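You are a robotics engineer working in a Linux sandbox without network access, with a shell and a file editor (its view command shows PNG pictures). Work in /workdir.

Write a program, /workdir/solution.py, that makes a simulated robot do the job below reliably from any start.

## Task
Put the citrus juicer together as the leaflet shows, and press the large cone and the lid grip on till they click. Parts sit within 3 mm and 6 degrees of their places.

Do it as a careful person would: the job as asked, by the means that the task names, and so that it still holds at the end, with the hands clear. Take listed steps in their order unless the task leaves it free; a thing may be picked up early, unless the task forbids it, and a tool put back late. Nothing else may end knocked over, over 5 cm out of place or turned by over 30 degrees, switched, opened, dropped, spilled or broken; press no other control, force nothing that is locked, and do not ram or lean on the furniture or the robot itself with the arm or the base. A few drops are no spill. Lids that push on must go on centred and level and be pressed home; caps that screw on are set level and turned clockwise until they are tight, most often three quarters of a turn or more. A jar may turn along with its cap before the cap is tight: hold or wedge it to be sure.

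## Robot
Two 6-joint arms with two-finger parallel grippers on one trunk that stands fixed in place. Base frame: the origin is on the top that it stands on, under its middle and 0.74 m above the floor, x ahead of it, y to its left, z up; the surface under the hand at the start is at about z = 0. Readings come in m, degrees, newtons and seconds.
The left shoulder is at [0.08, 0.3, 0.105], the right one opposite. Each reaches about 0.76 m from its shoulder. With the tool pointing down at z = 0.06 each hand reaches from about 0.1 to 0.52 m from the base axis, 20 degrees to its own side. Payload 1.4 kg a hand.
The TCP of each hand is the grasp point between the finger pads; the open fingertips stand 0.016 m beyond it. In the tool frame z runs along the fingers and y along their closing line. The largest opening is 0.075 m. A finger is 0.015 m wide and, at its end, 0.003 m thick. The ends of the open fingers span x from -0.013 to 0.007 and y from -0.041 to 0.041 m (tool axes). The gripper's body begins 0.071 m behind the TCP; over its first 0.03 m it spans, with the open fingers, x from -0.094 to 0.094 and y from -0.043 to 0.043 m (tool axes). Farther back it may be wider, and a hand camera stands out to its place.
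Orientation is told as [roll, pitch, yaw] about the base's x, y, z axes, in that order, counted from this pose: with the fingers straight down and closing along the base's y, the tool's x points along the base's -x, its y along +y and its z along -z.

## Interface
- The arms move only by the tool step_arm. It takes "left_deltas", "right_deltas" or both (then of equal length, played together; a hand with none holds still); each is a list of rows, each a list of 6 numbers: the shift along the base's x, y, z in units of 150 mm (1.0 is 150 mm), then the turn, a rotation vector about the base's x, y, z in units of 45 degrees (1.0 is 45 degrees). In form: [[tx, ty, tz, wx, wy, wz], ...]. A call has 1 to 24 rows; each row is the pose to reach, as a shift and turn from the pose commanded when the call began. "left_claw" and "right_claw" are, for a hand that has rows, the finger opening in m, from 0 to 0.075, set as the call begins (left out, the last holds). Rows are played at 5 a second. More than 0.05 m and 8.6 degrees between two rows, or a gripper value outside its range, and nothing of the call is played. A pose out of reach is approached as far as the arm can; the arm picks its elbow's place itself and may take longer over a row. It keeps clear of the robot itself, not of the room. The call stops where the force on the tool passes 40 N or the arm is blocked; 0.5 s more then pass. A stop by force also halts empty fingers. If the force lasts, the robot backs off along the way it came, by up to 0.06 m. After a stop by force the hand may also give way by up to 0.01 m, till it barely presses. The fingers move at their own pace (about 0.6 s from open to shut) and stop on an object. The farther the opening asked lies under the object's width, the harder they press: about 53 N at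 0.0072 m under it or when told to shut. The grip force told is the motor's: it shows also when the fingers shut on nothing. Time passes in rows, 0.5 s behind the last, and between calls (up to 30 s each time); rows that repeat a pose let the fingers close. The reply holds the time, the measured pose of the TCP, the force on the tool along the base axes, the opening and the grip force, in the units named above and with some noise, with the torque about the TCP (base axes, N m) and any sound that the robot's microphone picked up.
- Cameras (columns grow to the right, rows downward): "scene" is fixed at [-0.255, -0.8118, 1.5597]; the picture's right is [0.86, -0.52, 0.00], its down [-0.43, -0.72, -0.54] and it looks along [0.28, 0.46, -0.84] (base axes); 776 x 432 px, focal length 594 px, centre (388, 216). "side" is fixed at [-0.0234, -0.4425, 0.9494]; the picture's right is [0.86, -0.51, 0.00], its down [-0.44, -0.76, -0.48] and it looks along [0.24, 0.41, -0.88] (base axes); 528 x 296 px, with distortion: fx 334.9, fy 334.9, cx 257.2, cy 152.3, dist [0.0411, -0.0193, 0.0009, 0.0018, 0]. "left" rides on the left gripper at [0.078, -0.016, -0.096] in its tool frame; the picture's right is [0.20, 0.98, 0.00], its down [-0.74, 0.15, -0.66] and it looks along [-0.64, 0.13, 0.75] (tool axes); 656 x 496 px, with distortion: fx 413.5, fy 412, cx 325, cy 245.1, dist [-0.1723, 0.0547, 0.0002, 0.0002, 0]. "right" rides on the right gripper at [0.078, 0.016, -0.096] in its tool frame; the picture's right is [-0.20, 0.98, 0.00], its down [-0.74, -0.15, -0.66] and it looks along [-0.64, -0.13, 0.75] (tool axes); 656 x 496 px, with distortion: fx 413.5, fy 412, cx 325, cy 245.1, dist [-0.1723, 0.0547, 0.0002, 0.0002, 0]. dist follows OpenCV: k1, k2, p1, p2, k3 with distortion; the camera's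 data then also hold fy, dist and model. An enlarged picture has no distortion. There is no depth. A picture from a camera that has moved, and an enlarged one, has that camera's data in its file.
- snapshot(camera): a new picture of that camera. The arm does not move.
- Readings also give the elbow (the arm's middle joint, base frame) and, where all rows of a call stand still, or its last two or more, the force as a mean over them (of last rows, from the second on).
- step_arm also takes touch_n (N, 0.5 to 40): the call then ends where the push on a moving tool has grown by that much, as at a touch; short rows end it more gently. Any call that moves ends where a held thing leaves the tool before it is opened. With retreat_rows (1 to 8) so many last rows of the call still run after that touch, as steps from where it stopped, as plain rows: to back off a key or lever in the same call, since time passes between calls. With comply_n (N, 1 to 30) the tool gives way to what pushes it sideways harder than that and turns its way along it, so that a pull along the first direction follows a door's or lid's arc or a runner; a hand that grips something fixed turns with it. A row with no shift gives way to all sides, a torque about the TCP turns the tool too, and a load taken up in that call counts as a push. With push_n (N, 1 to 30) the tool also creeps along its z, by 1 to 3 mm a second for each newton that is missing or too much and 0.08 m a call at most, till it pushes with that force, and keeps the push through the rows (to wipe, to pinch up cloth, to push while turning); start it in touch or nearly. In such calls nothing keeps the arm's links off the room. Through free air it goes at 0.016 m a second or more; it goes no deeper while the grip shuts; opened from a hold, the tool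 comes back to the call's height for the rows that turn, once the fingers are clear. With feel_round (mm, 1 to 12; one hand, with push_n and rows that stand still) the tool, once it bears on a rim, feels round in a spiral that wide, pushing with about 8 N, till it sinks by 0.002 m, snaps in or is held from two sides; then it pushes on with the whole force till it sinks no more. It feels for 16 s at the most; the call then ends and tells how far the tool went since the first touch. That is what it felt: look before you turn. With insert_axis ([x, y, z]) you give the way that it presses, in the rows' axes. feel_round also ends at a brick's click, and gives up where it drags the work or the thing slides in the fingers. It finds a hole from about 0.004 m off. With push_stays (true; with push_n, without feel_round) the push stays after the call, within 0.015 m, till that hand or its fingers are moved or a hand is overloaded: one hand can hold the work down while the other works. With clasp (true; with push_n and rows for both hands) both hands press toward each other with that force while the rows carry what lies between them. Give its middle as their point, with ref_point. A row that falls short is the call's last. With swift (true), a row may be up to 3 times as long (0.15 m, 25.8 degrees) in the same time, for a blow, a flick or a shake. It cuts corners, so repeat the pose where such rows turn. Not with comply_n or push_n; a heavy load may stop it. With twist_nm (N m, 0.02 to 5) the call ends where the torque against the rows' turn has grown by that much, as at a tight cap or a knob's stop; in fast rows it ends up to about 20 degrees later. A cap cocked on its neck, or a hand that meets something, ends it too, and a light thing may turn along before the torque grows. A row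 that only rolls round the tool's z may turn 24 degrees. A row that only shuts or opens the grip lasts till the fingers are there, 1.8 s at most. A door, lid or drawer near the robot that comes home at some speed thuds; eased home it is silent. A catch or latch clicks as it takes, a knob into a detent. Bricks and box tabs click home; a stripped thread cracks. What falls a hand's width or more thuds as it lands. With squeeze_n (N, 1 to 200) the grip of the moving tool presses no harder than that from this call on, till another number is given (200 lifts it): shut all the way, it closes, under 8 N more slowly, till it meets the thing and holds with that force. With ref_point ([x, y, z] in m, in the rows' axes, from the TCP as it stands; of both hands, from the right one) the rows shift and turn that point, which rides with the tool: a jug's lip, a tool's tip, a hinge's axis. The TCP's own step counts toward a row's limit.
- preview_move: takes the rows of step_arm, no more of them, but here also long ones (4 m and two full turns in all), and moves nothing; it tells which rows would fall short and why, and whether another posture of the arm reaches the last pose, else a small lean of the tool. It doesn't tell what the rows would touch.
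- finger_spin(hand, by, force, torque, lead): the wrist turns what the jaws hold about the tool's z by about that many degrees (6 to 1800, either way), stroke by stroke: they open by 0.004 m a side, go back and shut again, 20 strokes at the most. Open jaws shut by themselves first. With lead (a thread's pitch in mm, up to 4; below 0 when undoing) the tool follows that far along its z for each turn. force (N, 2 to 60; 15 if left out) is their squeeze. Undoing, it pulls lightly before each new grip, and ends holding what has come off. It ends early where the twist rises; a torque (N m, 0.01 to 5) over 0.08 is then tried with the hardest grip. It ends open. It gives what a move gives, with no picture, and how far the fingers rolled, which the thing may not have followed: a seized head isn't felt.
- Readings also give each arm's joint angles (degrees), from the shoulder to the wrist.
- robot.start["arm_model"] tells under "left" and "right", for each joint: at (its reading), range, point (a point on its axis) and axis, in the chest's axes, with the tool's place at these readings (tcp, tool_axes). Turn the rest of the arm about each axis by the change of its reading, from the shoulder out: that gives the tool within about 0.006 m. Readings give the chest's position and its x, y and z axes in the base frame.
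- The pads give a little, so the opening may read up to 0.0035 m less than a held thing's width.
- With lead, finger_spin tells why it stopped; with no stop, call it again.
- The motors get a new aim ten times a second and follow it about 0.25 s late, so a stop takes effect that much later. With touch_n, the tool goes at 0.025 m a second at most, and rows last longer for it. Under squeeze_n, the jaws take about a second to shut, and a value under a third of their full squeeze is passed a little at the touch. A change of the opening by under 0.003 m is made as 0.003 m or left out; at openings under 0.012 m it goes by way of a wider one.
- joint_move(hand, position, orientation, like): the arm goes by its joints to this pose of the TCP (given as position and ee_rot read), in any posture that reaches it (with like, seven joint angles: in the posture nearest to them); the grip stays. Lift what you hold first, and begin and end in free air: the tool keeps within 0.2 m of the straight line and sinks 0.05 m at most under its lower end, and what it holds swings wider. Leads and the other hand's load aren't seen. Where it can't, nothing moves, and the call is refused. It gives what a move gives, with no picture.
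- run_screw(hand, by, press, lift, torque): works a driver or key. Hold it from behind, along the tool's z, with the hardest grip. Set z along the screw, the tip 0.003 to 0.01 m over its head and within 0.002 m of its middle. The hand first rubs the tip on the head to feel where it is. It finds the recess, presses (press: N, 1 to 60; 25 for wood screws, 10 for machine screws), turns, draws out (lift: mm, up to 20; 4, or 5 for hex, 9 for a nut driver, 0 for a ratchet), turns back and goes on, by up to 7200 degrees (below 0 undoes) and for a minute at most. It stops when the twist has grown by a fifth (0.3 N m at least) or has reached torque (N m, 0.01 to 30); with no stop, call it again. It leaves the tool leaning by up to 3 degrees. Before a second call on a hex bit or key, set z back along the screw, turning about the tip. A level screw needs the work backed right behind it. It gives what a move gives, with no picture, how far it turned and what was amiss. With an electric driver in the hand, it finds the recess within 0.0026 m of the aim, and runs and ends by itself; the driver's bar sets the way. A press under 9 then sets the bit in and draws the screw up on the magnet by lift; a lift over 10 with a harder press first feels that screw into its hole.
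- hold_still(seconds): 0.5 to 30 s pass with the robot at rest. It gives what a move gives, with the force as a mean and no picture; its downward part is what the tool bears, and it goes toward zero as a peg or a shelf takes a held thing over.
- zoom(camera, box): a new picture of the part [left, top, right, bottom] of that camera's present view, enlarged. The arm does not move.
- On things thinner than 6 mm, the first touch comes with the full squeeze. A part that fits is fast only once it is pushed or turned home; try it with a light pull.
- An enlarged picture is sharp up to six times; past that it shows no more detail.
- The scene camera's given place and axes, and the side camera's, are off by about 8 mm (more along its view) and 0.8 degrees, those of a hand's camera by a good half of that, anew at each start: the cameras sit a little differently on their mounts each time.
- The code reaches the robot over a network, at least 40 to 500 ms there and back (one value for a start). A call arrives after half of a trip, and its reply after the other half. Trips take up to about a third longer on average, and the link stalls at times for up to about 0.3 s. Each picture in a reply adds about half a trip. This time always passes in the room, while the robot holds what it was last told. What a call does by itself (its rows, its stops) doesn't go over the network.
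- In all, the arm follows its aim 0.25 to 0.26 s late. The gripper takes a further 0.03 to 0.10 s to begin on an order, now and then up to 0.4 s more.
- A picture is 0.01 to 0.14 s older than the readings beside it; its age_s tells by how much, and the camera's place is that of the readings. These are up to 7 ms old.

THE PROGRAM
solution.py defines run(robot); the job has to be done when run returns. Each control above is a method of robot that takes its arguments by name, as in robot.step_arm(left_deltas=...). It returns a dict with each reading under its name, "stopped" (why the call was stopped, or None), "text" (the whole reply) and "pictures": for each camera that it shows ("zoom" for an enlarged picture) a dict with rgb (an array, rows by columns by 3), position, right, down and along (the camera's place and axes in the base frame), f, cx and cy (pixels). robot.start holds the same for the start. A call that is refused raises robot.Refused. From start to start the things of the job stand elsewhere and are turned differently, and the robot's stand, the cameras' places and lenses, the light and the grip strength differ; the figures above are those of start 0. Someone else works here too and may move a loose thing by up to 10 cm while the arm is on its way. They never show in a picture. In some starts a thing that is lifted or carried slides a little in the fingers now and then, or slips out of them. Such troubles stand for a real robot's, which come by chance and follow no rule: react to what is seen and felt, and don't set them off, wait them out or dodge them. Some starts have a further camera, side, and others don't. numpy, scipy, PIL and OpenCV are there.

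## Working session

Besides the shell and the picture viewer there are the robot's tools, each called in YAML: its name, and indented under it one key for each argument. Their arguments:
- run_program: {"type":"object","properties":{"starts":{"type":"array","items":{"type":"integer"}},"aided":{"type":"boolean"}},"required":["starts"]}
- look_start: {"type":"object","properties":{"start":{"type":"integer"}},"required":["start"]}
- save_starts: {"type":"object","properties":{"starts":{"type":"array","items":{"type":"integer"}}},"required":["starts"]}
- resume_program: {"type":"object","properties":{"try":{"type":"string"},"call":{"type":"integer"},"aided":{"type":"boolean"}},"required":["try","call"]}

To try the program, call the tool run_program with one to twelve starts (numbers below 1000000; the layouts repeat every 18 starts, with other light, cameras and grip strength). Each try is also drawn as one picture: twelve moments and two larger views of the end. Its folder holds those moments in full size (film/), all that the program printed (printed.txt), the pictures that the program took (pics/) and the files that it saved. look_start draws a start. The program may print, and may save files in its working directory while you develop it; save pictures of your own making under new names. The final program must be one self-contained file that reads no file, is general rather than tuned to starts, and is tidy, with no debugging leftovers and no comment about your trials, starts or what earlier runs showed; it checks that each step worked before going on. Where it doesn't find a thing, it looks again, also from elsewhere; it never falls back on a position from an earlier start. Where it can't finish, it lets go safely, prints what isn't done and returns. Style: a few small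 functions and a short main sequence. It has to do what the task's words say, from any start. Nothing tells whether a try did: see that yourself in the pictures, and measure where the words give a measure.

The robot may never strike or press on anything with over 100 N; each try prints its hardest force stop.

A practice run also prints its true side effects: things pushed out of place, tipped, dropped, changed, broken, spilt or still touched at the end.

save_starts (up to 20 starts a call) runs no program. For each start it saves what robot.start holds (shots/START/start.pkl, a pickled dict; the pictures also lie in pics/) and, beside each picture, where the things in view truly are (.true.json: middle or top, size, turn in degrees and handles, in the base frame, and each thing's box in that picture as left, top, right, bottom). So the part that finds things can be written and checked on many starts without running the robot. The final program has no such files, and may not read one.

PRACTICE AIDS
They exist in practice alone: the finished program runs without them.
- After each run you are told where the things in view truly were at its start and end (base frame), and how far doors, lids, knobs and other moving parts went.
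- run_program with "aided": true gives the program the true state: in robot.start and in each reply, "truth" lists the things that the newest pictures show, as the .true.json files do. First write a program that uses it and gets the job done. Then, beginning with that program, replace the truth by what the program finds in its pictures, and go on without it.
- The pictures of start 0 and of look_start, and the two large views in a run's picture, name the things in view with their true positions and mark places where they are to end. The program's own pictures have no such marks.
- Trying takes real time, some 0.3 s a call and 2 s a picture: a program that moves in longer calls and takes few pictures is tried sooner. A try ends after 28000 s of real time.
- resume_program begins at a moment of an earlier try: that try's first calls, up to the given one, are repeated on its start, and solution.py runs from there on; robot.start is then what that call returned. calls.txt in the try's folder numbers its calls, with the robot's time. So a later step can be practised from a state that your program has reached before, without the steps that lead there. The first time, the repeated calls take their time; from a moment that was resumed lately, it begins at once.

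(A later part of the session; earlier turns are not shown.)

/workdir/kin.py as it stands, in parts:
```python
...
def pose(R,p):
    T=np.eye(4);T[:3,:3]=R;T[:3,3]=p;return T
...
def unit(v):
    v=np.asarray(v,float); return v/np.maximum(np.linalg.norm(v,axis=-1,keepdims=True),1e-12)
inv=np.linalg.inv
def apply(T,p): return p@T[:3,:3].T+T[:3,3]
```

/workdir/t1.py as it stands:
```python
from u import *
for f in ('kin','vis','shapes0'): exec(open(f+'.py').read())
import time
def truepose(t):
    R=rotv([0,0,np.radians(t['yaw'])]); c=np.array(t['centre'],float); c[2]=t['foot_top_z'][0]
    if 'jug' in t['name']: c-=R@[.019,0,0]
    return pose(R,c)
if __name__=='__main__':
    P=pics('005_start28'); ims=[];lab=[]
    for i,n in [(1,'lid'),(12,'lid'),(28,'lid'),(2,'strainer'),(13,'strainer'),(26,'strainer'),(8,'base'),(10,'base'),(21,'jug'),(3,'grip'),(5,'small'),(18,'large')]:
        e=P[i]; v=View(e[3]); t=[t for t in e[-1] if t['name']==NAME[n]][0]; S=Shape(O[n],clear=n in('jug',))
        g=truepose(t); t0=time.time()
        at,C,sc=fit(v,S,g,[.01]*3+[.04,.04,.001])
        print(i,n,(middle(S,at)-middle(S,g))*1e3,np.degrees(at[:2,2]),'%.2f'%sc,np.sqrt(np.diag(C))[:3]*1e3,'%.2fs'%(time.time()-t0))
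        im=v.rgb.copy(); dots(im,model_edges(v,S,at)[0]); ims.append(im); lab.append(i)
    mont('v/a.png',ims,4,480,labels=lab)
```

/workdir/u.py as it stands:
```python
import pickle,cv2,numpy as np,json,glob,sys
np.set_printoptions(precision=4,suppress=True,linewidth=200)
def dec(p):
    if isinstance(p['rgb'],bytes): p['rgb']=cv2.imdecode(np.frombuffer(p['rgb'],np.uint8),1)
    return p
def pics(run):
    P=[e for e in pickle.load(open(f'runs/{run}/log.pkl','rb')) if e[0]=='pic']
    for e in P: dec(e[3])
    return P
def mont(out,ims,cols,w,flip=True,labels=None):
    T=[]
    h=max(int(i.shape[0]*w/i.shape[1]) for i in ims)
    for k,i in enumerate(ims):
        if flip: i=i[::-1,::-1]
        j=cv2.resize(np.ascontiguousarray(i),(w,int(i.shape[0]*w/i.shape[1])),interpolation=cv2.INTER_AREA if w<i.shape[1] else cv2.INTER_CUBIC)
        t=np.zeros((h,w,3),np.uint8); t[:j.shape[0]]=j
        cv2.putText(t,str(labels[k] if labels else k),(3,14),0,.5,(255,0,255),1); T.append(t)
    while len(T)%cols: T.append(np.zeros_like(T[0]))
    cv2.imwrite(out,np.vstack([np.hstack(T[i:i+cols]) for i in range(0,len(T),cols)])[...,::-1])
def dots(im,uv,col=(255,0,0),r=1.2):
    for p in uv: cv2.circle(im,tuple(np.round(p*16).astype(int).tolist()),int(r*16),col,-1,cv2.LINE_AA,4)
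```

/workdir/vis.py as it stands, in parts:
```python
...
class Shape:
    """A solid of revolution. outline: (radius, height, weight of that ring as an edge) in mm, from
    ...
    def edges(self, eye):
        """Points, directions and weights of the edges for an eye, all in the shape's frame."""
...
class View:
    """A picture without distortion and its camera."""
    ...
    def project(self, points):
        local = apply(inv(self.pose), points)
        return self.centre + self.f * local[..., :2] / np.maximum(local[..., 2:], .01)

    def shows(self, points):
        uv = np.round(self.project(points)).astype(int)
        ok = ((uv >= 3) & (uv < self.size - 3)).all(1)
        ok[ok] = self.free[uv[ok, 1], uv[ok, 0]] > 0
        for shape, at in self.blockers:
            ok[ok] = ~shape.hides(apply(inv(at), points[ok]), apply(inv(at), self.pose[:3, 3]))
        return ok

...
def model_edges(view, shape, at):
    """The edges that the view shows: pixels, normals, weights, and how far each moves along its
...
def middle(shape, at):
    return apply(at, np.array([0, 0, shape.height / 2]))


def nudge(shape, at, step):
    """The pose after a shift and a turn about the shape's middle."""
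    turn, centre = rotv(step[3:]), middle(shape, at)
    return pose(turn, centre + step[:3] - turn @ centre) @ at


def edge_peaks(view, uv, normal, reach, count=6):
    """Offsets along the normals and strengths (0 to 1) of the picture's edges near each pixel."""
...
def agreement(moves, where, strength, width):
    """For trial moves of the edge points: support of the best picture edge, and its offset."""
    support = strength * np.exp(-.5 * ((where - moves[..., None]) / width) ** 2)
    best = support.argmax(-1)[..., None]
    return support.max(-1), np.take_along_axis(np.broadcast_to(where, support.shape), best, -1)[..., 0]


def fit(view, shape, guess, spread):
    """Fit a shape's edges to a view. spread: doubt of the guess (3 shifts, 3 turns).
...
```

run_program:
  starts: [12,15,7]
  aided: true

```text
start 12: the program crashed; ended at 250 s after 166 calls; force stops 0; side effects: none; picture: runs/006_start12/film.png
truly, at the start (base frame, m): juicer motor base middle [0.337, -0.003, 0.038], turned -7.0 degrees; drive shaft middle [0.255, 0.16, 0.062], turned -90.0 degrees; juice jug middle [0.272, 0.327, 0.051], turned -145.0 degrees; green collar middle [0.33, 0.125, 0.015], turned -168.0 degrees; white strainer middle [0.297, -0.355, 0.028], turned -90.0 degrees; pulp disc middle [0.465, 0.19, 0.017], turned -90.0 degrees; small cone middle [0.151, -0.118, 0.023], turned -153.0 degrees; juicer lid middle [0.445, -0.21, 0.045], turned -90.0 degrees; large cone middle [0.484, 0.307, 0.037], turned 11.0 degrees; lid grip middle [0.325, -0.219, 0.019], turned -13.0 degrees; blue drying board middle [0.375, 0.28, 0.017], turned -90.0 degrees; blue drying board middle [0.375, -0.28, 0.004], turned -90.0 degrees; red napkin middle [0.308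, -0.572, 0.021], its own corners [[0.313, -0.552, 0.001], [0.404, -0.596, 0.002], [0.371, -0.49, 0.001], [0.207, -0.534, 0.001]], 33% lying open; juicer leaflet middle [0.665, -0.027, 0.133], turned -88.0 degrees
truly, at the end (base frame, m): juicer motor base middle [0.337, -0.003, 0.038], turned -7.0 degrees; drive shaft middle [0.255, 0.16, 0.062], turned -90.0 degrees; juice jug middle [0.272, 0.327, 0.051], turned -145.0 degrees; green collar middle [0.33, 0.125, 0.015], turned -168.0 degrees; white strainer middle [0.297, -0.355, 0.028], turned -90.0 degrees; pulp disc middle [0.465, 0.19, 0.017], turned -90.0 degrees; small cone middle [0.151, -0.118, 0.023], turned -153.0 degrees; juicer lid middle [0.445, -0.21, 0.045], turned -90.0 degrees; large cone middle [0.484, 0.307, 0.037], turned 11.0 degrees; lid grip middle [0.325, -0.219, 0.019], turned -13.0 degrees; red napkin middle [0.308, -0.572, 0.021], its own corners [[0.313, -0.552, 0.001], [0.404, -0.596, 0.002], [0.371, -0.49, 0.001], [0.207, -0.534, 0.001]], 33% lying open; blue drying board middle [0.375, 0.28, 0.017], turned -90.0 degrees; blue drying board middle [0.375, -0.28, 0.004], turned -90.0 degrees; juicer leaflet middle [0.665, -0.027, 0.133], turned -88.0 degrees
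1 [0.8 0.8 0.  0.  0.7 0.5] 235.5
2 [1.9 1.8 0.7 0.3 1.6 1.2] 236.6
2.3 [2.4 2.1 0.9 0.6 2.2 1.7] 237.6
2.6 [2.5 2.7 1.3 1.3 2.4 2. ] 238.8
2.6 [2.6 2.7 1.3 1.3 2.5 2.1] 239.8
2.7 [2.6 2.7 1.5 1.3 2.5 2.1] 240.9
2.8 [2.8 2.7 1.6 1.3 2.9 2.3] 241.9
2.3 [2.6 2.7 1.7 1.3 2.8 2.3] 243.0
1.8 [2.5 2.7 1.6 1.3 2.8 2.3] 244.0
1.3 [2.  2.6 1.6 1.2 2.5 1.9] 245.1
0.8 [1.5 2.6 1.2 0.9 2.1 1.4] 246.3
0.3 [1.  2.3 0.6 0.4 1.7 0.9] 247.5
0 [0.7 2.2 0.1 0.2 1.  0.6] 248.7
0 [ 0.7  1.9  0.1 -0.2  1.   0.5] 249.8
Traceback (most recent call last):
  File "solution.py", line 94, in run
    try: main(robot)
         ~~~~^^^^^^^
  File "solution.py", line 135, in main
    n=np.radians(d)*np.ones(6); r=a.step([a.delta(a.fk(q0+n),a.fk(q0+c))]); c=n
                                  ~~~~~~^^^^^^^^^^^^^^^^^^^^^^^^^^^^^^^^^^
  File "solution.py", line 55, in step
    r=s.robot.step_arm(**kw); s.read(r); LOG.append(('step',s.side,kw,{k:v for k,v in r.items() if k!='pictures'}))
Refused: row 1 steps farther than a row can; nothing moved

start 15: the program crashed; ended at 229 s after 168 calls; force stops 0; side effects: none; picture: runs/006_start15/film.png
truly, at the start (base frame, m): juicer motor base middle [0.384, 0.007, 0.038], turned -21.0 degrees; drive shaft middle [0.253, 0.173, 0.062], turned -87.0 degrees; juice jug middle [0.224, 0.389, 0.051], turned 97.0 degrees; green collar middle [0.332, 0.198, 0.015], turned 7.0 degrees; white strainer middle [0.294, -0.362, 0.028], turned -89.0 degrees; pulp disc middle [0.461, 0.216, 0.017], turned -87.0 degrees; small cone middle [0.106, -0.137, 0.023], turned -118.0 degrees; juicer lid middle [0.439, -0.214, 0.045], turned -89.0 degrees; large cone middle [0.499, 0.42, 0.037], turned 111.0 degrees; lid grip middle [0.452, -0.348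, 0.019], turned 39.0 degrees; blue drying board middle [0.37, -0.286, 0.004], turned -89.0 degrees; blue drying board middle [0.365, 0.3, 0.017], turned -87.0 degrees; red napkin middle [0.308, -0.572, 0.021], its own corners [[0.313, -0.552, 0.001], [0.404, -0.596, 0.002], [0.371, -0.49, 0.001], [0.207, -0.534, 0.001]], 33% lying open; juicer leaflet middle [0.674, 0.064, 0.133], turned -89.0 degrees
truly, at the end (base frame, m): juicer motor base middle [0.384, 0.007, 0.038], turned -21.0 degrees; drive shaft middle [0.253, 0.173, 0.062], turned -87.0 degrees; juice jug middle [0.224, 0.389, 0.051], turned 97.0 degrees; green collar middle [0.332, 0.198, 0.015], turned 7.0 degrees; white strainer middle [0.294, -0.362, 0.028], turned -89.0 degrees; pulp disc middle [0.461, 0.216, 0.017], turned -87.0 degrees; small cone middle [0.106, -0.137, 0.023], turned -118.0 degrees; juicer lid middle [0.439, -0.214, 0.045], turned -89.0 degrees; large cone middle [0.499, 0.42, 0.037], turned 111.0 degrees; lid grip middle [0.452, -0.348, 0.019], turned 39.0 degrees; red napkin middle [0.308, -0.572, 0.021], its own corners [[0.313, -0.552, 0.001], [0.404, -0.596, 0.002], [0.371, -0.49, 0.001], [0.207, -0.534, 0.001]], 33% lying open; blue drying board middle [0.37, -0.286, 0.004], turned -89.0 degrees; blue drying board middle [0.365, 0.3, 0.017], turned -87.0 degrees; juicer leaflet middle [0.674, 0.064, 0.133], turned -89.0 degrees
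1 [1.1 1.  0.  0.  0.3 0.4] 216.3
2 [1.9 2.5 0.  0.7 1.1 1.4] 217.3
2.3 [2.2 2.5 0.5 0.9 1.6 1.9] 218.2
2.6 [2.5 3.1 0.6 1.4 2.  2.1] 219.2
2.6 [2.5 3.1 0.6 1.5 2.1 2.1] 220.1
2.7 [2.5 3.1 1.1 1.5 2.1 2.1] 221.0
2.8 [2.5 3.1 1.4 1.7 2.1 2.2] 221.9
2.3 [2.4 3.2 1.4 2.  2.  2.2] 222.9
1.8 [2.2 3.2 1.3 2.  1.9 2.2] 223.8
1.3 [1.8 3.1 1.1 1.7 1.8 1.8] 224.7
0.8 [1.3 3.1 0.1 1.3 1.4 1.4] 225.6
0.3 [1.  2.5 0.1 0.5 1.  1. ] 226.6
0 [ 0.5  2.2 -0.3  0.2  0.5  0.6] 227.5
0 [ 0.5  2.1 -0.4  0.   0.4  0.6] 228.4
Traceback (most recent call last):
  File "solution.py", line 94, in run
    try: main(robot)
         ~~~~^^^^^^^
  File "solution.py", line 135, in main
    n=np.radians(d)*np.ones(6); r=a.step([a.delta(a.fk(q0+n),a.fk(q0+c))]); c=n
                                  ~~~~~~^^^^^^^^^^^^^^^^^^^^^^^^^^^^^^^^^^
  File "solution.py", line 55, in step
    r=s.robot.step_arm(**kw); s.read(r); LOG.append(('step',s.side,kw,{k:v for k,v in r.items() if k!='pictures'}))
Refused: row 1 steps farther than a row can; nothing moved

start 7: the program crashed; ended at 230 s after 167 calls; force stops 0; side effects: none; picture: runs/006_start7/film.png
truly, at the start (base frame, m): juicer motor base middle [0.372, 0.056, 0.038], turned -86.0 degrees; drive shaft middle [0.255, 0.21, 0.062], turned -90.0 degrees; juice jug middle [0.273, 0.431, 0.051], turned -133.0 degrees; green collar middle [0.343, 0.225, 0.015], turned 83.0 degrees; white strainer middle [0.264, -0.276, 0.028], turned 176.0 degrees; pulp disc middle [0.465, 0.24, 0.017], turned -90.0 degrees; small cone middle [0.226, -0.075, 0.031], turned -170.0 degrees; juicer lid middle [0.445, -0.16, 0.045], turned -90.0 degrees; large cone middle [0.515, 0.375, 0.037], turned -94.0 degrees; lid grip middle [0.511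, -0.392, 0.019], turned 169.0 degrees; blue drying board middle [0.375, 0.33, 0.017], turned -90.0 degrees; blue drying board middle [0.375, -0.23, 0.004], turned -90.0 degrees; red napkin middle [0.308, -0.522, 0.021], its own corners [[0.313, -0.502, 0.001], [0.404, -0.546, 0.002], [0.371, -0.44, 0.001], [0.207, -0.484, 0.001]], 33% lying open; juicer leaflet middle [0.658, 0.053, 0.133], turned -92.0 degrees
truly, at the end (base frame, m): juicer motor base middle [0.372, 0.056, 0.038], turned -86.0 degrees; drive shaft middle [0.255, 0.21, 0.062], turned -90.0 degrees; juice jug middle [0.273, 0.431, 0.051], turned -133.0 degrees; green collar middle [0.343, 0.225, 0.015], turned 83.0 degrees; white strainer middle [0.264, -0.276, 0.028], turned 176.0 degrees; pulp disc middle [0.465, 0.24, 0.017], turned -90.0 degrees; small cone middle [0.226, -0.075, 0.031], turned -170.0 degrees; juicer lid middle [0.445, -0.16, 0.045], turned -90.0 degrees; large cone middle [0.515, 0.375, 0.037], turned -94.0 degrees; lid grip middle [0.511, -0.392, 0.019], turned 169.0 degrees; red napkin middle [0.308, -0.522, 0.021], its own corners [[0.313, -0.502, 0.001], [0.404, -0.546, 0.002], [0.371, -0.44, 0.001], [0.207, -0.484, 0.001]], 33% lying open; juicer leaflet middle [0.658, 0.053, 0.133], turned -92.0 degrees; blue drying board middle [0.375, -0.23, 0.004], turned -90.0 degrees; blue drying board middle [0.375, 0.33, 0.017], turned -90.0 degrees
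1 [1.1 1.6 0.  0.1 0.9 0.6] 217.2
2 [2.  2.2 0.3 0.7 1.8 1.6] 218.3
2.3 [2.3 2.7 0.3 1.3 2.2 1.9] 219.2
2.6 [2.5 2.9 0.8 1.5 2.3 2.3] 220.1
2.6 [2.5 2.9 0.8 1.6 2.3 2.3] 221.0
2.7 [2.6 2.9 1.1 1.6 2.4 2.4] 222.0
2.8 [2.9 3.1 1.2 1.7 2.9 2.6] 222.9
2.3 [2.8 3.2 1.2 1.7 2.8 2.6] 223.8
1.8 [2.6 3.1 1.2 1.7 2.7 2.6] 224.7
1.3 [2.2 3.1 1.1 1.7 2.6 2.1] 225.7
0.8 [1.4 3.1 0.5 1.2 1.8 1.6] 226.5
0.3 [ 0.9  3.1 -0.3  0.9  1.3  1.1] 227.5
0 [ 0.5  2.3 -0.6  0.2  0.9  0.6] 228.4
0 [ 0.5  2.3 -0.6  0.2  0.8  0.6] 229.3
Traceback (most recent call last):
  File "solution.py", line 94, in run
    try: main(robot)
         ~~~~^^^^^^^
  File "solution.py", line 135, in main
    n=np.radians(d)*np.ones(6); r=a.step([a.delta(a.fk(q0+n),a.fk(q0+c))]); c=n
                                  ~~~~~~^^^^^^^^^^^^^^^^^^^^^^^^^^^^^^^^^^
  File "solution.py", line 55, in step
    r=s.robot.step_arm(**kw); s.read(r); LOG.append(('step',s.side,kw,{k:v for k,v in r.items() if k!='pictures'}))
Refused: row 1 steps farther than a row can; nothing moved
```

```bash
cd /workdir
cat >> vis.py <<'E'


def likely_shifts(view, shape, guess, reach, count=3):
    """Poses, shifted across the view by up to reach, at which the shape's edges match best."""
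    uv, normal, weight, _ = model_edges(view, shape, guess)
    if len(uv) < 12:
        return [guess]
    depth = apply(inv(view.pose), middle(shape, guess))[2]
    scale = min(1., 45 * depth / (view.f * max(shape.radius, shape.height / 2)))
    small = cv2.resize(view.smooth, None, fx=scale, fy=scale, interpolation=cv2.INTER_AREA)
    gx, gy = (cv2.Sobel(small, cv2.CV_32F, i, 1 - i) / 8 for i in (1, 0))
    total = (gx * gx + gy * gy).sum(2)
    level = (small.mean(2) + 20) / 144
    pad = int(reach * view.f / depth * scale) + 2
    maps = []
    for a in np.arange(12) * np.pi / 12:
        g = ((gx * np.cos(a) + gy * np.sin(a)) ** 2).sum(2)
        g = (g / (total + 1e-6)) ** 8 * total / (total + 9 * level)
        g = cv2.GaussianBlur(cv2.dilate(g.astype(np.float32), np.ones((2, 2))), (0, 0), 1.)
        maps.append(np.pad(g, pad + 1, constant_values=.1))
    score = np.zeros((2 * pad + 1, 2 * pad + 1), np.float32)
    bins = np.round(np.arctan2(normal[:, 1], normal[:, 0]) * 12 / np.pi).astype(int) % 12
    for (u, v), k, w in zip((uv * scale + 1).astype(int), bins, weight):
        score += w * maps[k][v:v + 2 * pad + 1, u:u + 2 * pad + 1]
    poses = []
    for _ in range(count):
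        v, u = np.unravel_index(score.argmax(), score.shape)
        cv2.circle(score, (int(u), int(v)), 6, 0, -1)
        ray = view.pose[:3, :3] @ np.r_[(view.project(middle(shape, guess)) - view.centre
                                        + np.array([u - pad, v - pad]) / scale) / view.f, 1]
        poses.append(pose(np.eye(3), view.pose[:3, 3] + ray * depth - middle(shape, guess)) @ guess)
    return poses


def search(view, shape, guess, reach, spread):
    """fit, for a guess that may be off by reach across the view."""
    fits = [fit(view, shape, at, spread) for at in likely_shifts(view, shape, guess, reach)]
    return max(fits, key=lambda f: f[2])
E
cat > t2.py <<'E'
from t1 import *
def darkmask(v):
    g=v.smooth; d=((g.max(2)<75)&(g.max(2)-g.min(2)<22)).astype(np.uint8)
    d=cv2.morphologyEx(d,cv2.MORPH_OPEN,np.ones((9,9)))
    n,lab=cv2.connectedComponents(d); k=[i for i in set(lab[-1])|set(lab[:,0])|set(lab[:,-1]) if i]
    v.free=1-cv2.dilate(np.isin(lab,k).astype(np.uint8),np.ones((11,11)))
def gather(n):
    out=[]
    for run in ['005_start28','006_start12','006_start15','006_start7']:
        for e in pics(run):
            if e[2]==NAME[n]+' z' or (n=='base' and e[2]==NAME[n]):
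                t=[t for t in e[-1] if t['name']==NAME[n]]
                if t: v=View(e[3]); darkmask(v); out.append([v,truepose(t[0])])
    return out
def refine(n,o,fixed,thr=.3,lines=()):
    o=np.array(o,float); o0=o.copy(); D=gather(n); mk=lambda:Shape(o,lines,clear=n=='jug')
    for rep in range(3):
        S=mk(); F=[search(v,S,g,.04,[.006]*3+[.04,.04,.001]) for v,g in D]
        use=[[d[0],f[0]] for d,f in zip(D,F) if f[2]>thr]
        for it,wmm in enumerate([1.,.7,.5,.35,.25,.25]):
            S=mk(); m=len(o); N=2*m+6*len(use); H=np.zeros((N,N)); b=np.zeros(N)
            for k,(v,at) in enumerate(use):
                pts,ways,w=S.edges(apply(inv(at),v.pose[:3,3])); pts=pts[v.shows(apply(at,pts))]
                uv,nm,w,pull=model_edges(v,S,at); ppm=np.median(np.linalg.norm(pull[:,:3],axis=1))/1000
                wh,st=edge_peaks(v,uv,nm,int(4+3*ppm),6); wd=max(.9,wmm*ppm); sup,off=agreement(np.zeros(len(uv)),wh,st,wd)
                rz=np.c_[np.hypot(*pts[:,:2].T),pts[:,2]]; a=S.rz[:-1]; d=np.diff(S.rz,axis=0)
                t=np.clip(((rz[:,None]-a)*d).sum(2)/(d*d).sum(1),0,1); j=np.linalg.norm(a+t[...,None]*d-rz[:,None],axis=2).argmin(1); t=t[np.arange(len(j)),j]
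                gr=(pull[:,:3]*(unit(pts*[1,1,0])@at[:3,:3].T)).sum(1)/1000; gz=pull[:,:3]@at[:3,2]/1000
                Jm=np.zeros((len(uv),N)); I=np.arange(len(uv))
                for jj,tt in ((j,1-t),(j+1,t)): Jm[I,2*jj]+=gr*tt; Jm[I,2*jj+1]+=gz*tt
                Jm[:,2*m+6*k:2*m+6*k+6]=pull*([.005]*3+[.03,.03,1e-4]); W=sup*w/(3*wd)**2
                H+=Jm.T@(Jm*W[:,None]); b+=Jm.T@(W*off)
            pr=np.r_[np.ones(2*m)*.5,np.ones(N-2*m)]
            for i in range(m):
                if o0[i,0]==0 or o0[i,0] in fixed[0]: pr[2*i]=1e5
                if o0[i,1] in fixed[1]: pr[2*i+1]=1e5
                if i and o0[i,0]==o0[i-1,0]: x=np.zeros(N);x[2*i]=1;x[2*i-2]=-1;H+=300*np.outer(x,x);b-=300*x*(o[i,0]-o[i-1,0])
                if i and o0[i,1]==o0[i-1,1]: x=np.zeros(N);x[2*i+1]=1;x[2*i-1]=-1;H+=300*np.outer(x,x);b-=300*x*(o[i,1]-o[i-1,1])
            b[:2*m]-=pr[:2*m]*(o-o0)[:,:2].ravel(); x=np.linalg.solve(H+np.diag(pr),b); o[:,:2]+=x[:2*m].reshape(-1,2)
            for k,u in enumerate(use): u[1]=nudge(S,u[1],x[2*m+6*k:2*m+6*k+6]*([.005]*3+[.03,.03,1e-4]))
    S=mk(); print(n,[tuple(round(float(x),1) for x in r) for r in o]); print('   ',np.array([f[2] for f in F]).round(2))
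    ims=[]
    for k in np.argsort([-f[2] for f in F]):
        v=D[k][0]; uv=model_edges(v,S,F[k][0])[0]; im=v.rgb.copy()
        if len(uv)<5: continue
        c=(uv.min(0)+uv.max(0))/2; h=(uv.max(0)-uv.min(0)).max()*.55; s=320/h
        im=cv2.warpAffine(im,np.array([[s,0,320-c[0]*s],[0,s,280-c[1]*s]]),(640,560),flags=cv2.INTER_CUBIC); dots(im,(uv-c)*s+[320,280],(255,0,0) if n not in('large','grip') else (0,255,0),1.); ims.append(im)
    return ims
if __name__=='__main__':
    FX={'base':([75],[75]),'collar':([],[0,13]),'disc':([54],[0]),'jug':([76.5],[0]),'strainer':([79.5],[40]),'lid':([83.5],[74]),'small':([27.5],[0]),'large':([29.5],[0]),'grip':([],[0,22])}
    ims=[]
    for n in sys.argv[1:]:
        r=refine(n,O[n],FX[n]); ims+=[r[0],r[2],r[4]]
    mont('v/a.png',ims,3,640)
E
python3 t2.py base strainer jug lid
```

```text
base [(0.0, 0.0, 0.0), (75.3, 0.0, 0.0), (75.0, 5.1, 1.0), (75.0, 11.0, 1.0), (75.0, 11.8, 0.0), (67.4, 55.7, 1.0), (12.5, 55.7, 1.0), (12.5, 73.3, 0.0), (11.3, 75.0, 1.0), (-0.0, 75.0, 0.0)]
    [0.57 0.63 0.43 0.74 0.77 0.65 0.74 0.76 0.74 0.68 0.77 0.8  0.73 0.78 0.78 0.79 0.79 0.79 0.77 0.78 0.73 0.74 0.74 0.79 0.76 0.72 0.79 0.69 0.85 0.8  0.8  0.8  0.75 0.79 0.77 0.72 0.8  0.83 0.78
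 0.75 0.29 0.77 0.38 0.43 0.83 0.71 0.81 0.71 0.75 0.78 0.74 0.77 0.78 0.82 0.78 0.85 0.79 0.77 0.73 0.82 0.78 0.85 0.76 0.83 0.88 0.85 0.85 0.86 0.8  0.81 0.78 0.84 0.8  0.82 0.83]
strainer [(8.0, 0.3, 0.0), (57.7, 0.4, 1.0), (70.1, 13.9, 0.0), (71.0, 21.0, 0.0), (79.5, 20.4, 1.0), (79.5, 40.0, 1.0), (76.5, 40.0, 1.0), (76.5, 26.4, 0.5), (69.2, 23.7, 0.5), (68.8, 13.1, 0.5), (56.2, 2.8, 0.5), (7.6, 2.8, 1.0), (7.6, -0.0, 0.0)]
    [0.7  0.34 0.74 0.73 0.75 0.74 0.74 0.72 0.72 0.75]
jug [(15.5, -0.0, 0.5), (66.1, -0.0, 1.0), (76.5, 84.2, 1.0), (73.8, 84.2, 1.0), (63.4, 3.6, 0.5), (17.3, 3.6, 0.0), (17.3, 52.7, 1.0), (17.2, 52.7, 1.0)]
    [0.46 0.51 0.49 0.57 0.62 0.6  0.55 0.48]
lid [(80.0, 0.8, 0.0), (83.5, 0.8, 1.0), (83.5, 9.0, 1.0), (78.7, 9.2, 0.0), (69.4, 35.2, 0.0), (54.9, 49.8, 0.0), (34.9, 59.8, 0.0), (15.1, 60.6, 1.0), (6.7, 60.7, 0.5), (6.7, 74.0, 1.0), (-0.0, 74.0, 0.0)]
    [0.52 0.6  0.71 0.56 0.74 0.56 0.7  0.79 0.85]
```

View /workdir/v/a.png

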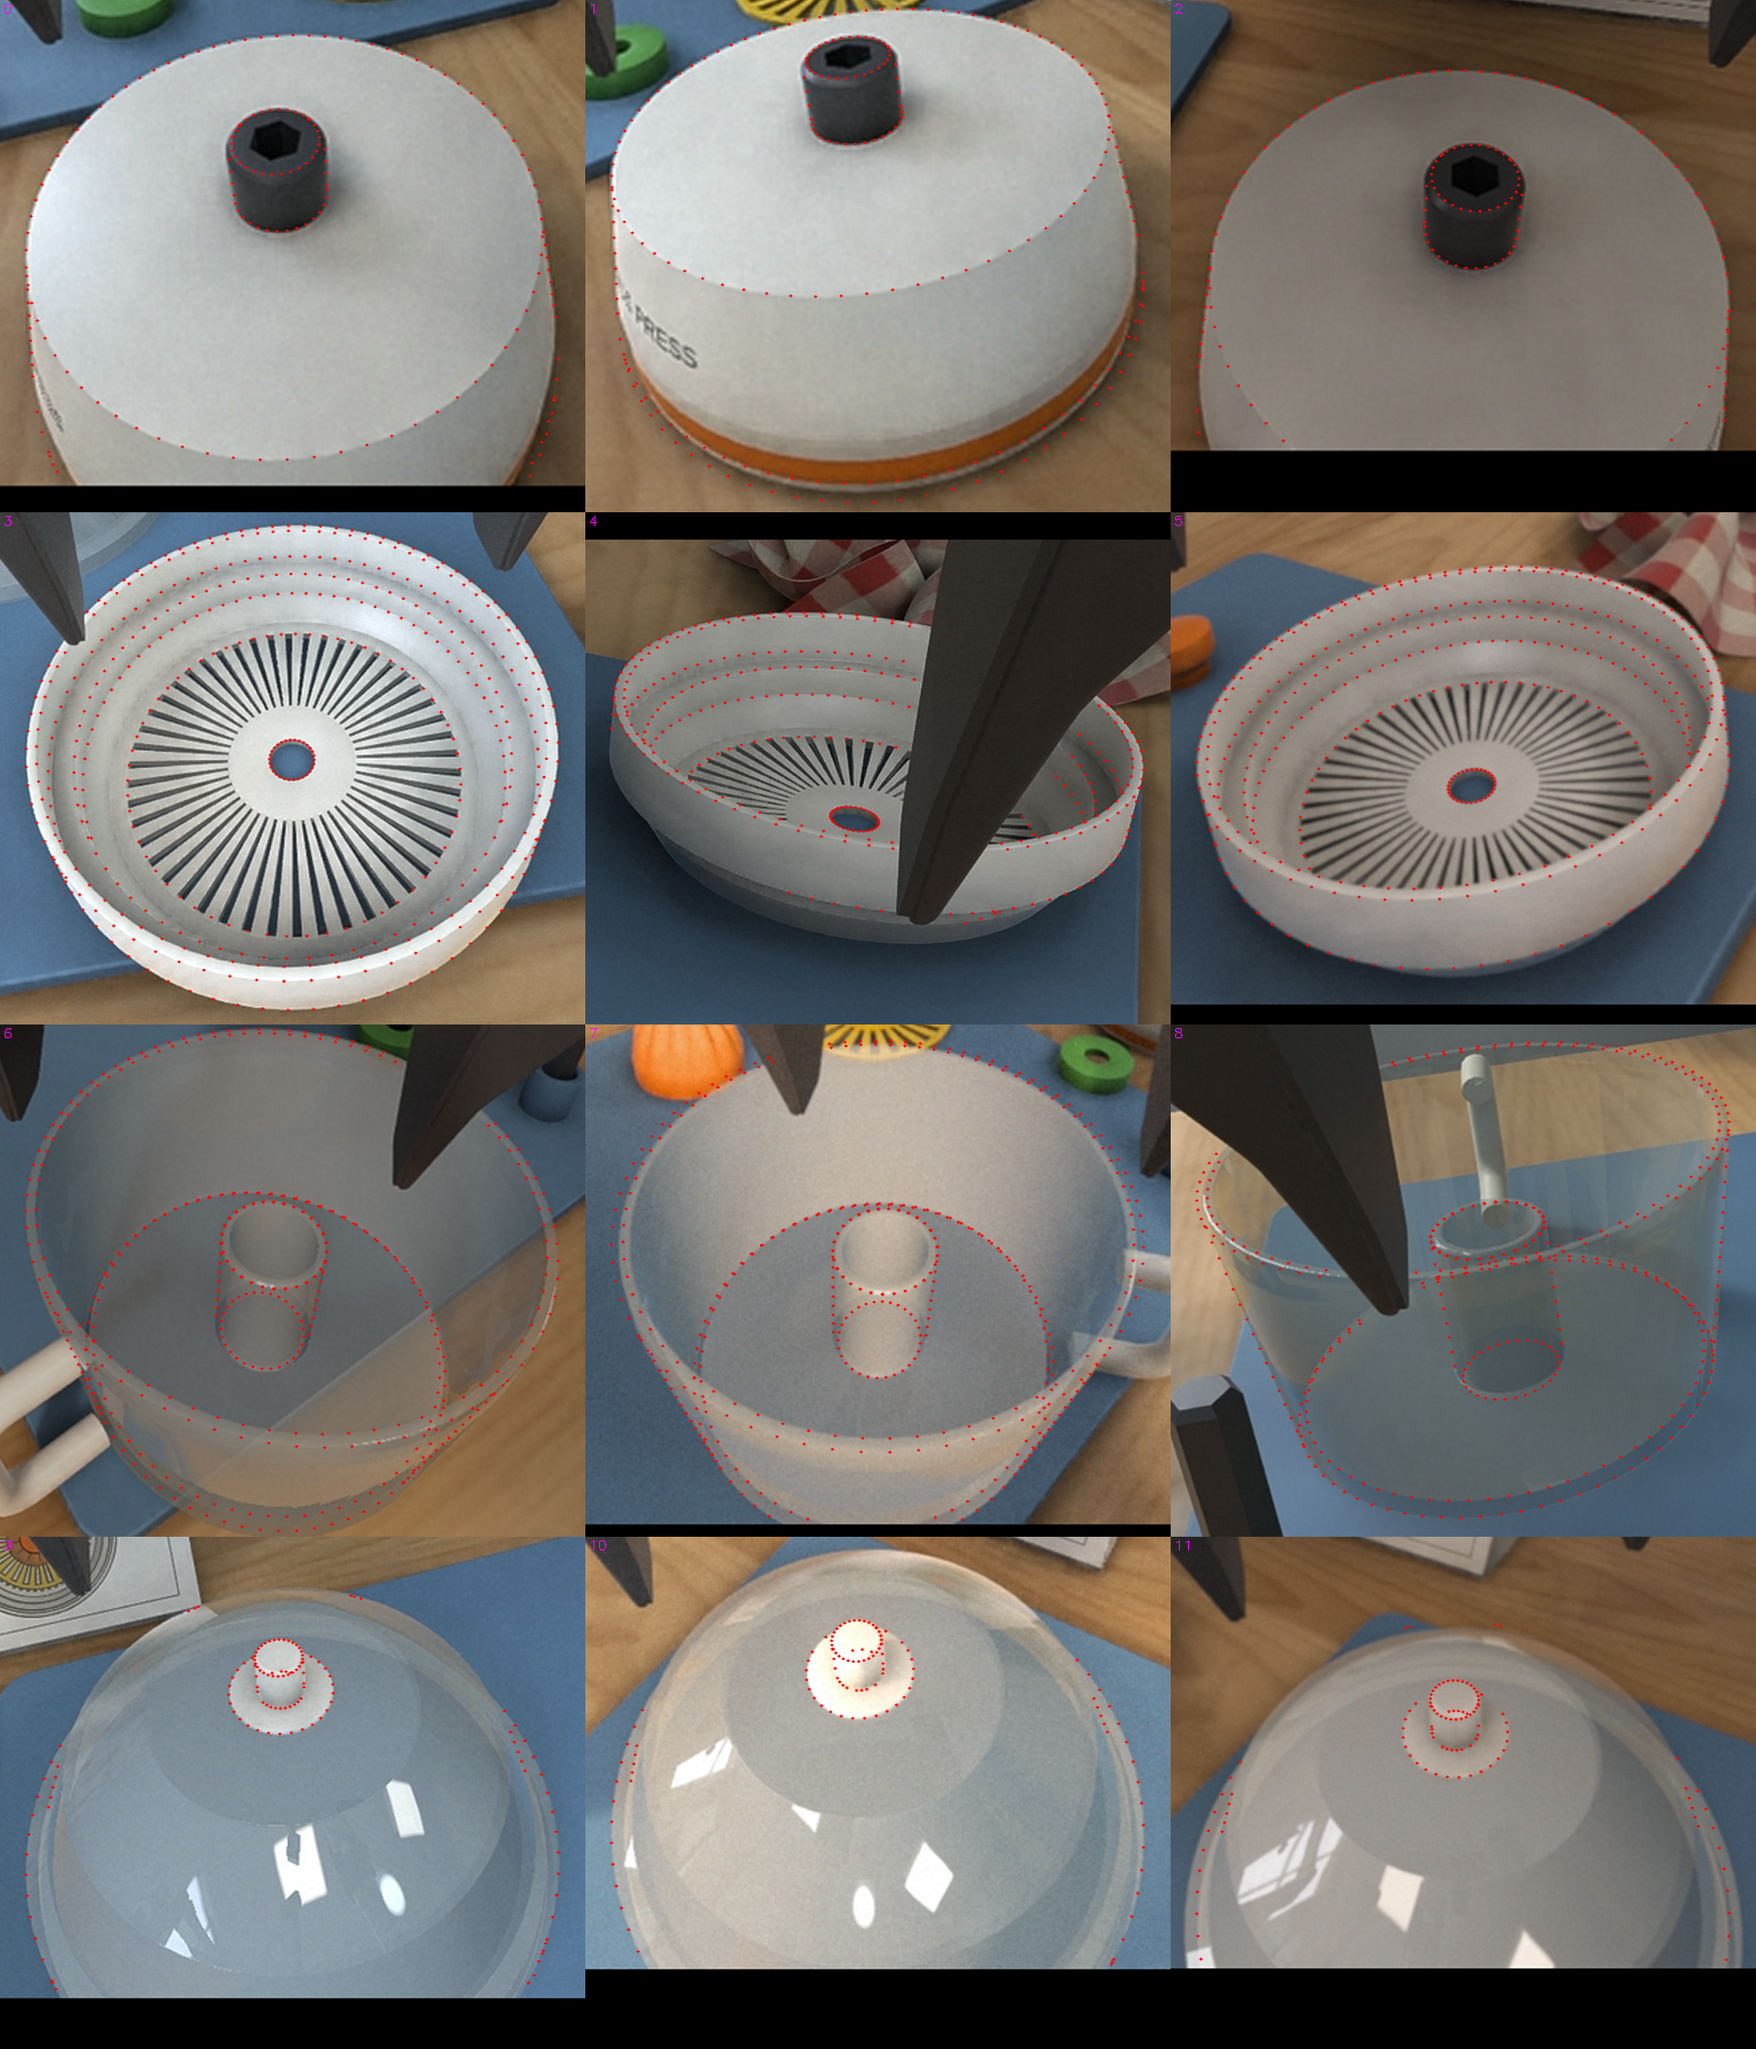

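```bash
cd /workdir; cat > t3.py <<'E'
from t2 import *
def ringmap(n,S,thr=.45,sc=6,maxv=14):
    D=gather(n)[:maxv]; F=[search(v,S,g,.04,[.006]*3+[.04,.04,.001]) for v,g in D]
    r=np.arange(0,S.radius*1e3+5,1/sc*2); z=np.arange(-4,S.height*1e3+4,1/sc*2); Rr,Z=np.meshgrid(r/1e3,z/1e3)
    acc=np.zeros(Rr.shape+(2,)); cnt=np.zeros(Rr.shape+(2,))
    for (v,g),f in zip(D,F):
        if f[2]<thr: continue
        at=f[0]; e=apply(inv(at),v.pose[:3,3]); a0=np.arctan2(e[1],e[0])
        gx,gy=(cv2.Sobel(v.smooth,cv2.CV_32F,i,1-i)/8 for i in (1,0))
        for a in np.linspace(-np.pi,np.pi,48,endpoint=False):
            P=lambda a:v.project(apply(at,np.stack([Rr*np.cos(a+a0),Rr*np.sin(a+a0),Z],-1))).astype(np.float32)
            uv=P(a); t=unit(P(a+.01)-uv); rm=lambda im:cv2.remap(im,uv,None,cv2.INTER_LINEAR)
            X,Y=rm(gx),rm(gy); gn=((X*t[...,1:]-Y*t[...,:1])**2).sum(2); tot=(X*X+Y*Y).sum(2); ok=rm(v.free.astype(np.float32))
            k=int(abs(a)>np.pi/2); acc[...,k]+=ok*(gn/(tot+1e-6))**8*np.sqrt(tot/(tot+25)); cnt[...,k]+=ok
    m=acc/(cnt+1); m=(m/np.percentile(m,99.9,axis=(0,1))).clip(0,1)**1.5*255
    im=np.dstack([m[...,0],m[...,1],m[...,1]]).astype(np.uint8)[::-1]; im=cv2.resize(im,None,fx=3,fy=3,interpolation=cv2.INTER_CUBIC); k=sc*1.5
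    for x in range(0,int(r[-1]),5):
        for y in range(0,int(z[-1]),5): cv2.circle(im,(int(x*k+1),int((z[-1]-y)*k+1)),1,(255,255,0),-1)
        if x%10==0: cv2.putText(im,str(x),(int(x*k),im.shape[0]-4),0,.4,(255,255,0))
    for y in range(0,int(z[-1]),10): cv2.putText(im,str(y),(4,int((z[-1]-y)*k)),0,.4,(255,255,0))
    return im
if __name__=='__main__':
    O['base']=[(0,0,0),(70,0,0),(75,16,0),(67.4,55.7,1),(12.5,55.7,1),(12.5,73.3,0),(11.3,75,1),(0,75,0)]
    O['jug']=[(15.5,0,.5),(66,0,1),(76.5,84.2,1),(73.8,84.2,1),(63.4,3.6,.5),(17.3,3.6,0),(17.3,52.7,1),(15,52.7,0)]
    O['lid']=[(80,0.8,0),(83.5,.8,1),(83.5,9,1),(77,9,0),(66,35,0),(40,54,0),(15.1,59,0),(15.1,60.6,1),(6.7,60.7,0.5),(6.7,74,1),(0,74,0)]
    O['strainer']=[(7.6,0,0),(57.7,0,0),(70,14,0),(71,20.4,0),(79.5,20.4,1),(79.5,40,1),(76.5,40,1),(76.5,24,0),(56,2.8,0),(7.6,2.8,1),(7.6,0,0)]
    ims=[ringmap(n,Shape(O[n],clear=n=='jug')) for n in ['base','jug','lid','strainer']]
    H=max(i.shape[0] for i in ims);W=max(i.shape[1] for i in ims); ims=[np.pad(i,((0,H-i.shape[0]),(0,W-i.shape[1]),(0,0))) for i in ims]
    mont('v/a.png',ims,2,W,flip=False)
E
python3 t3.py
```

```text
(no output)
```

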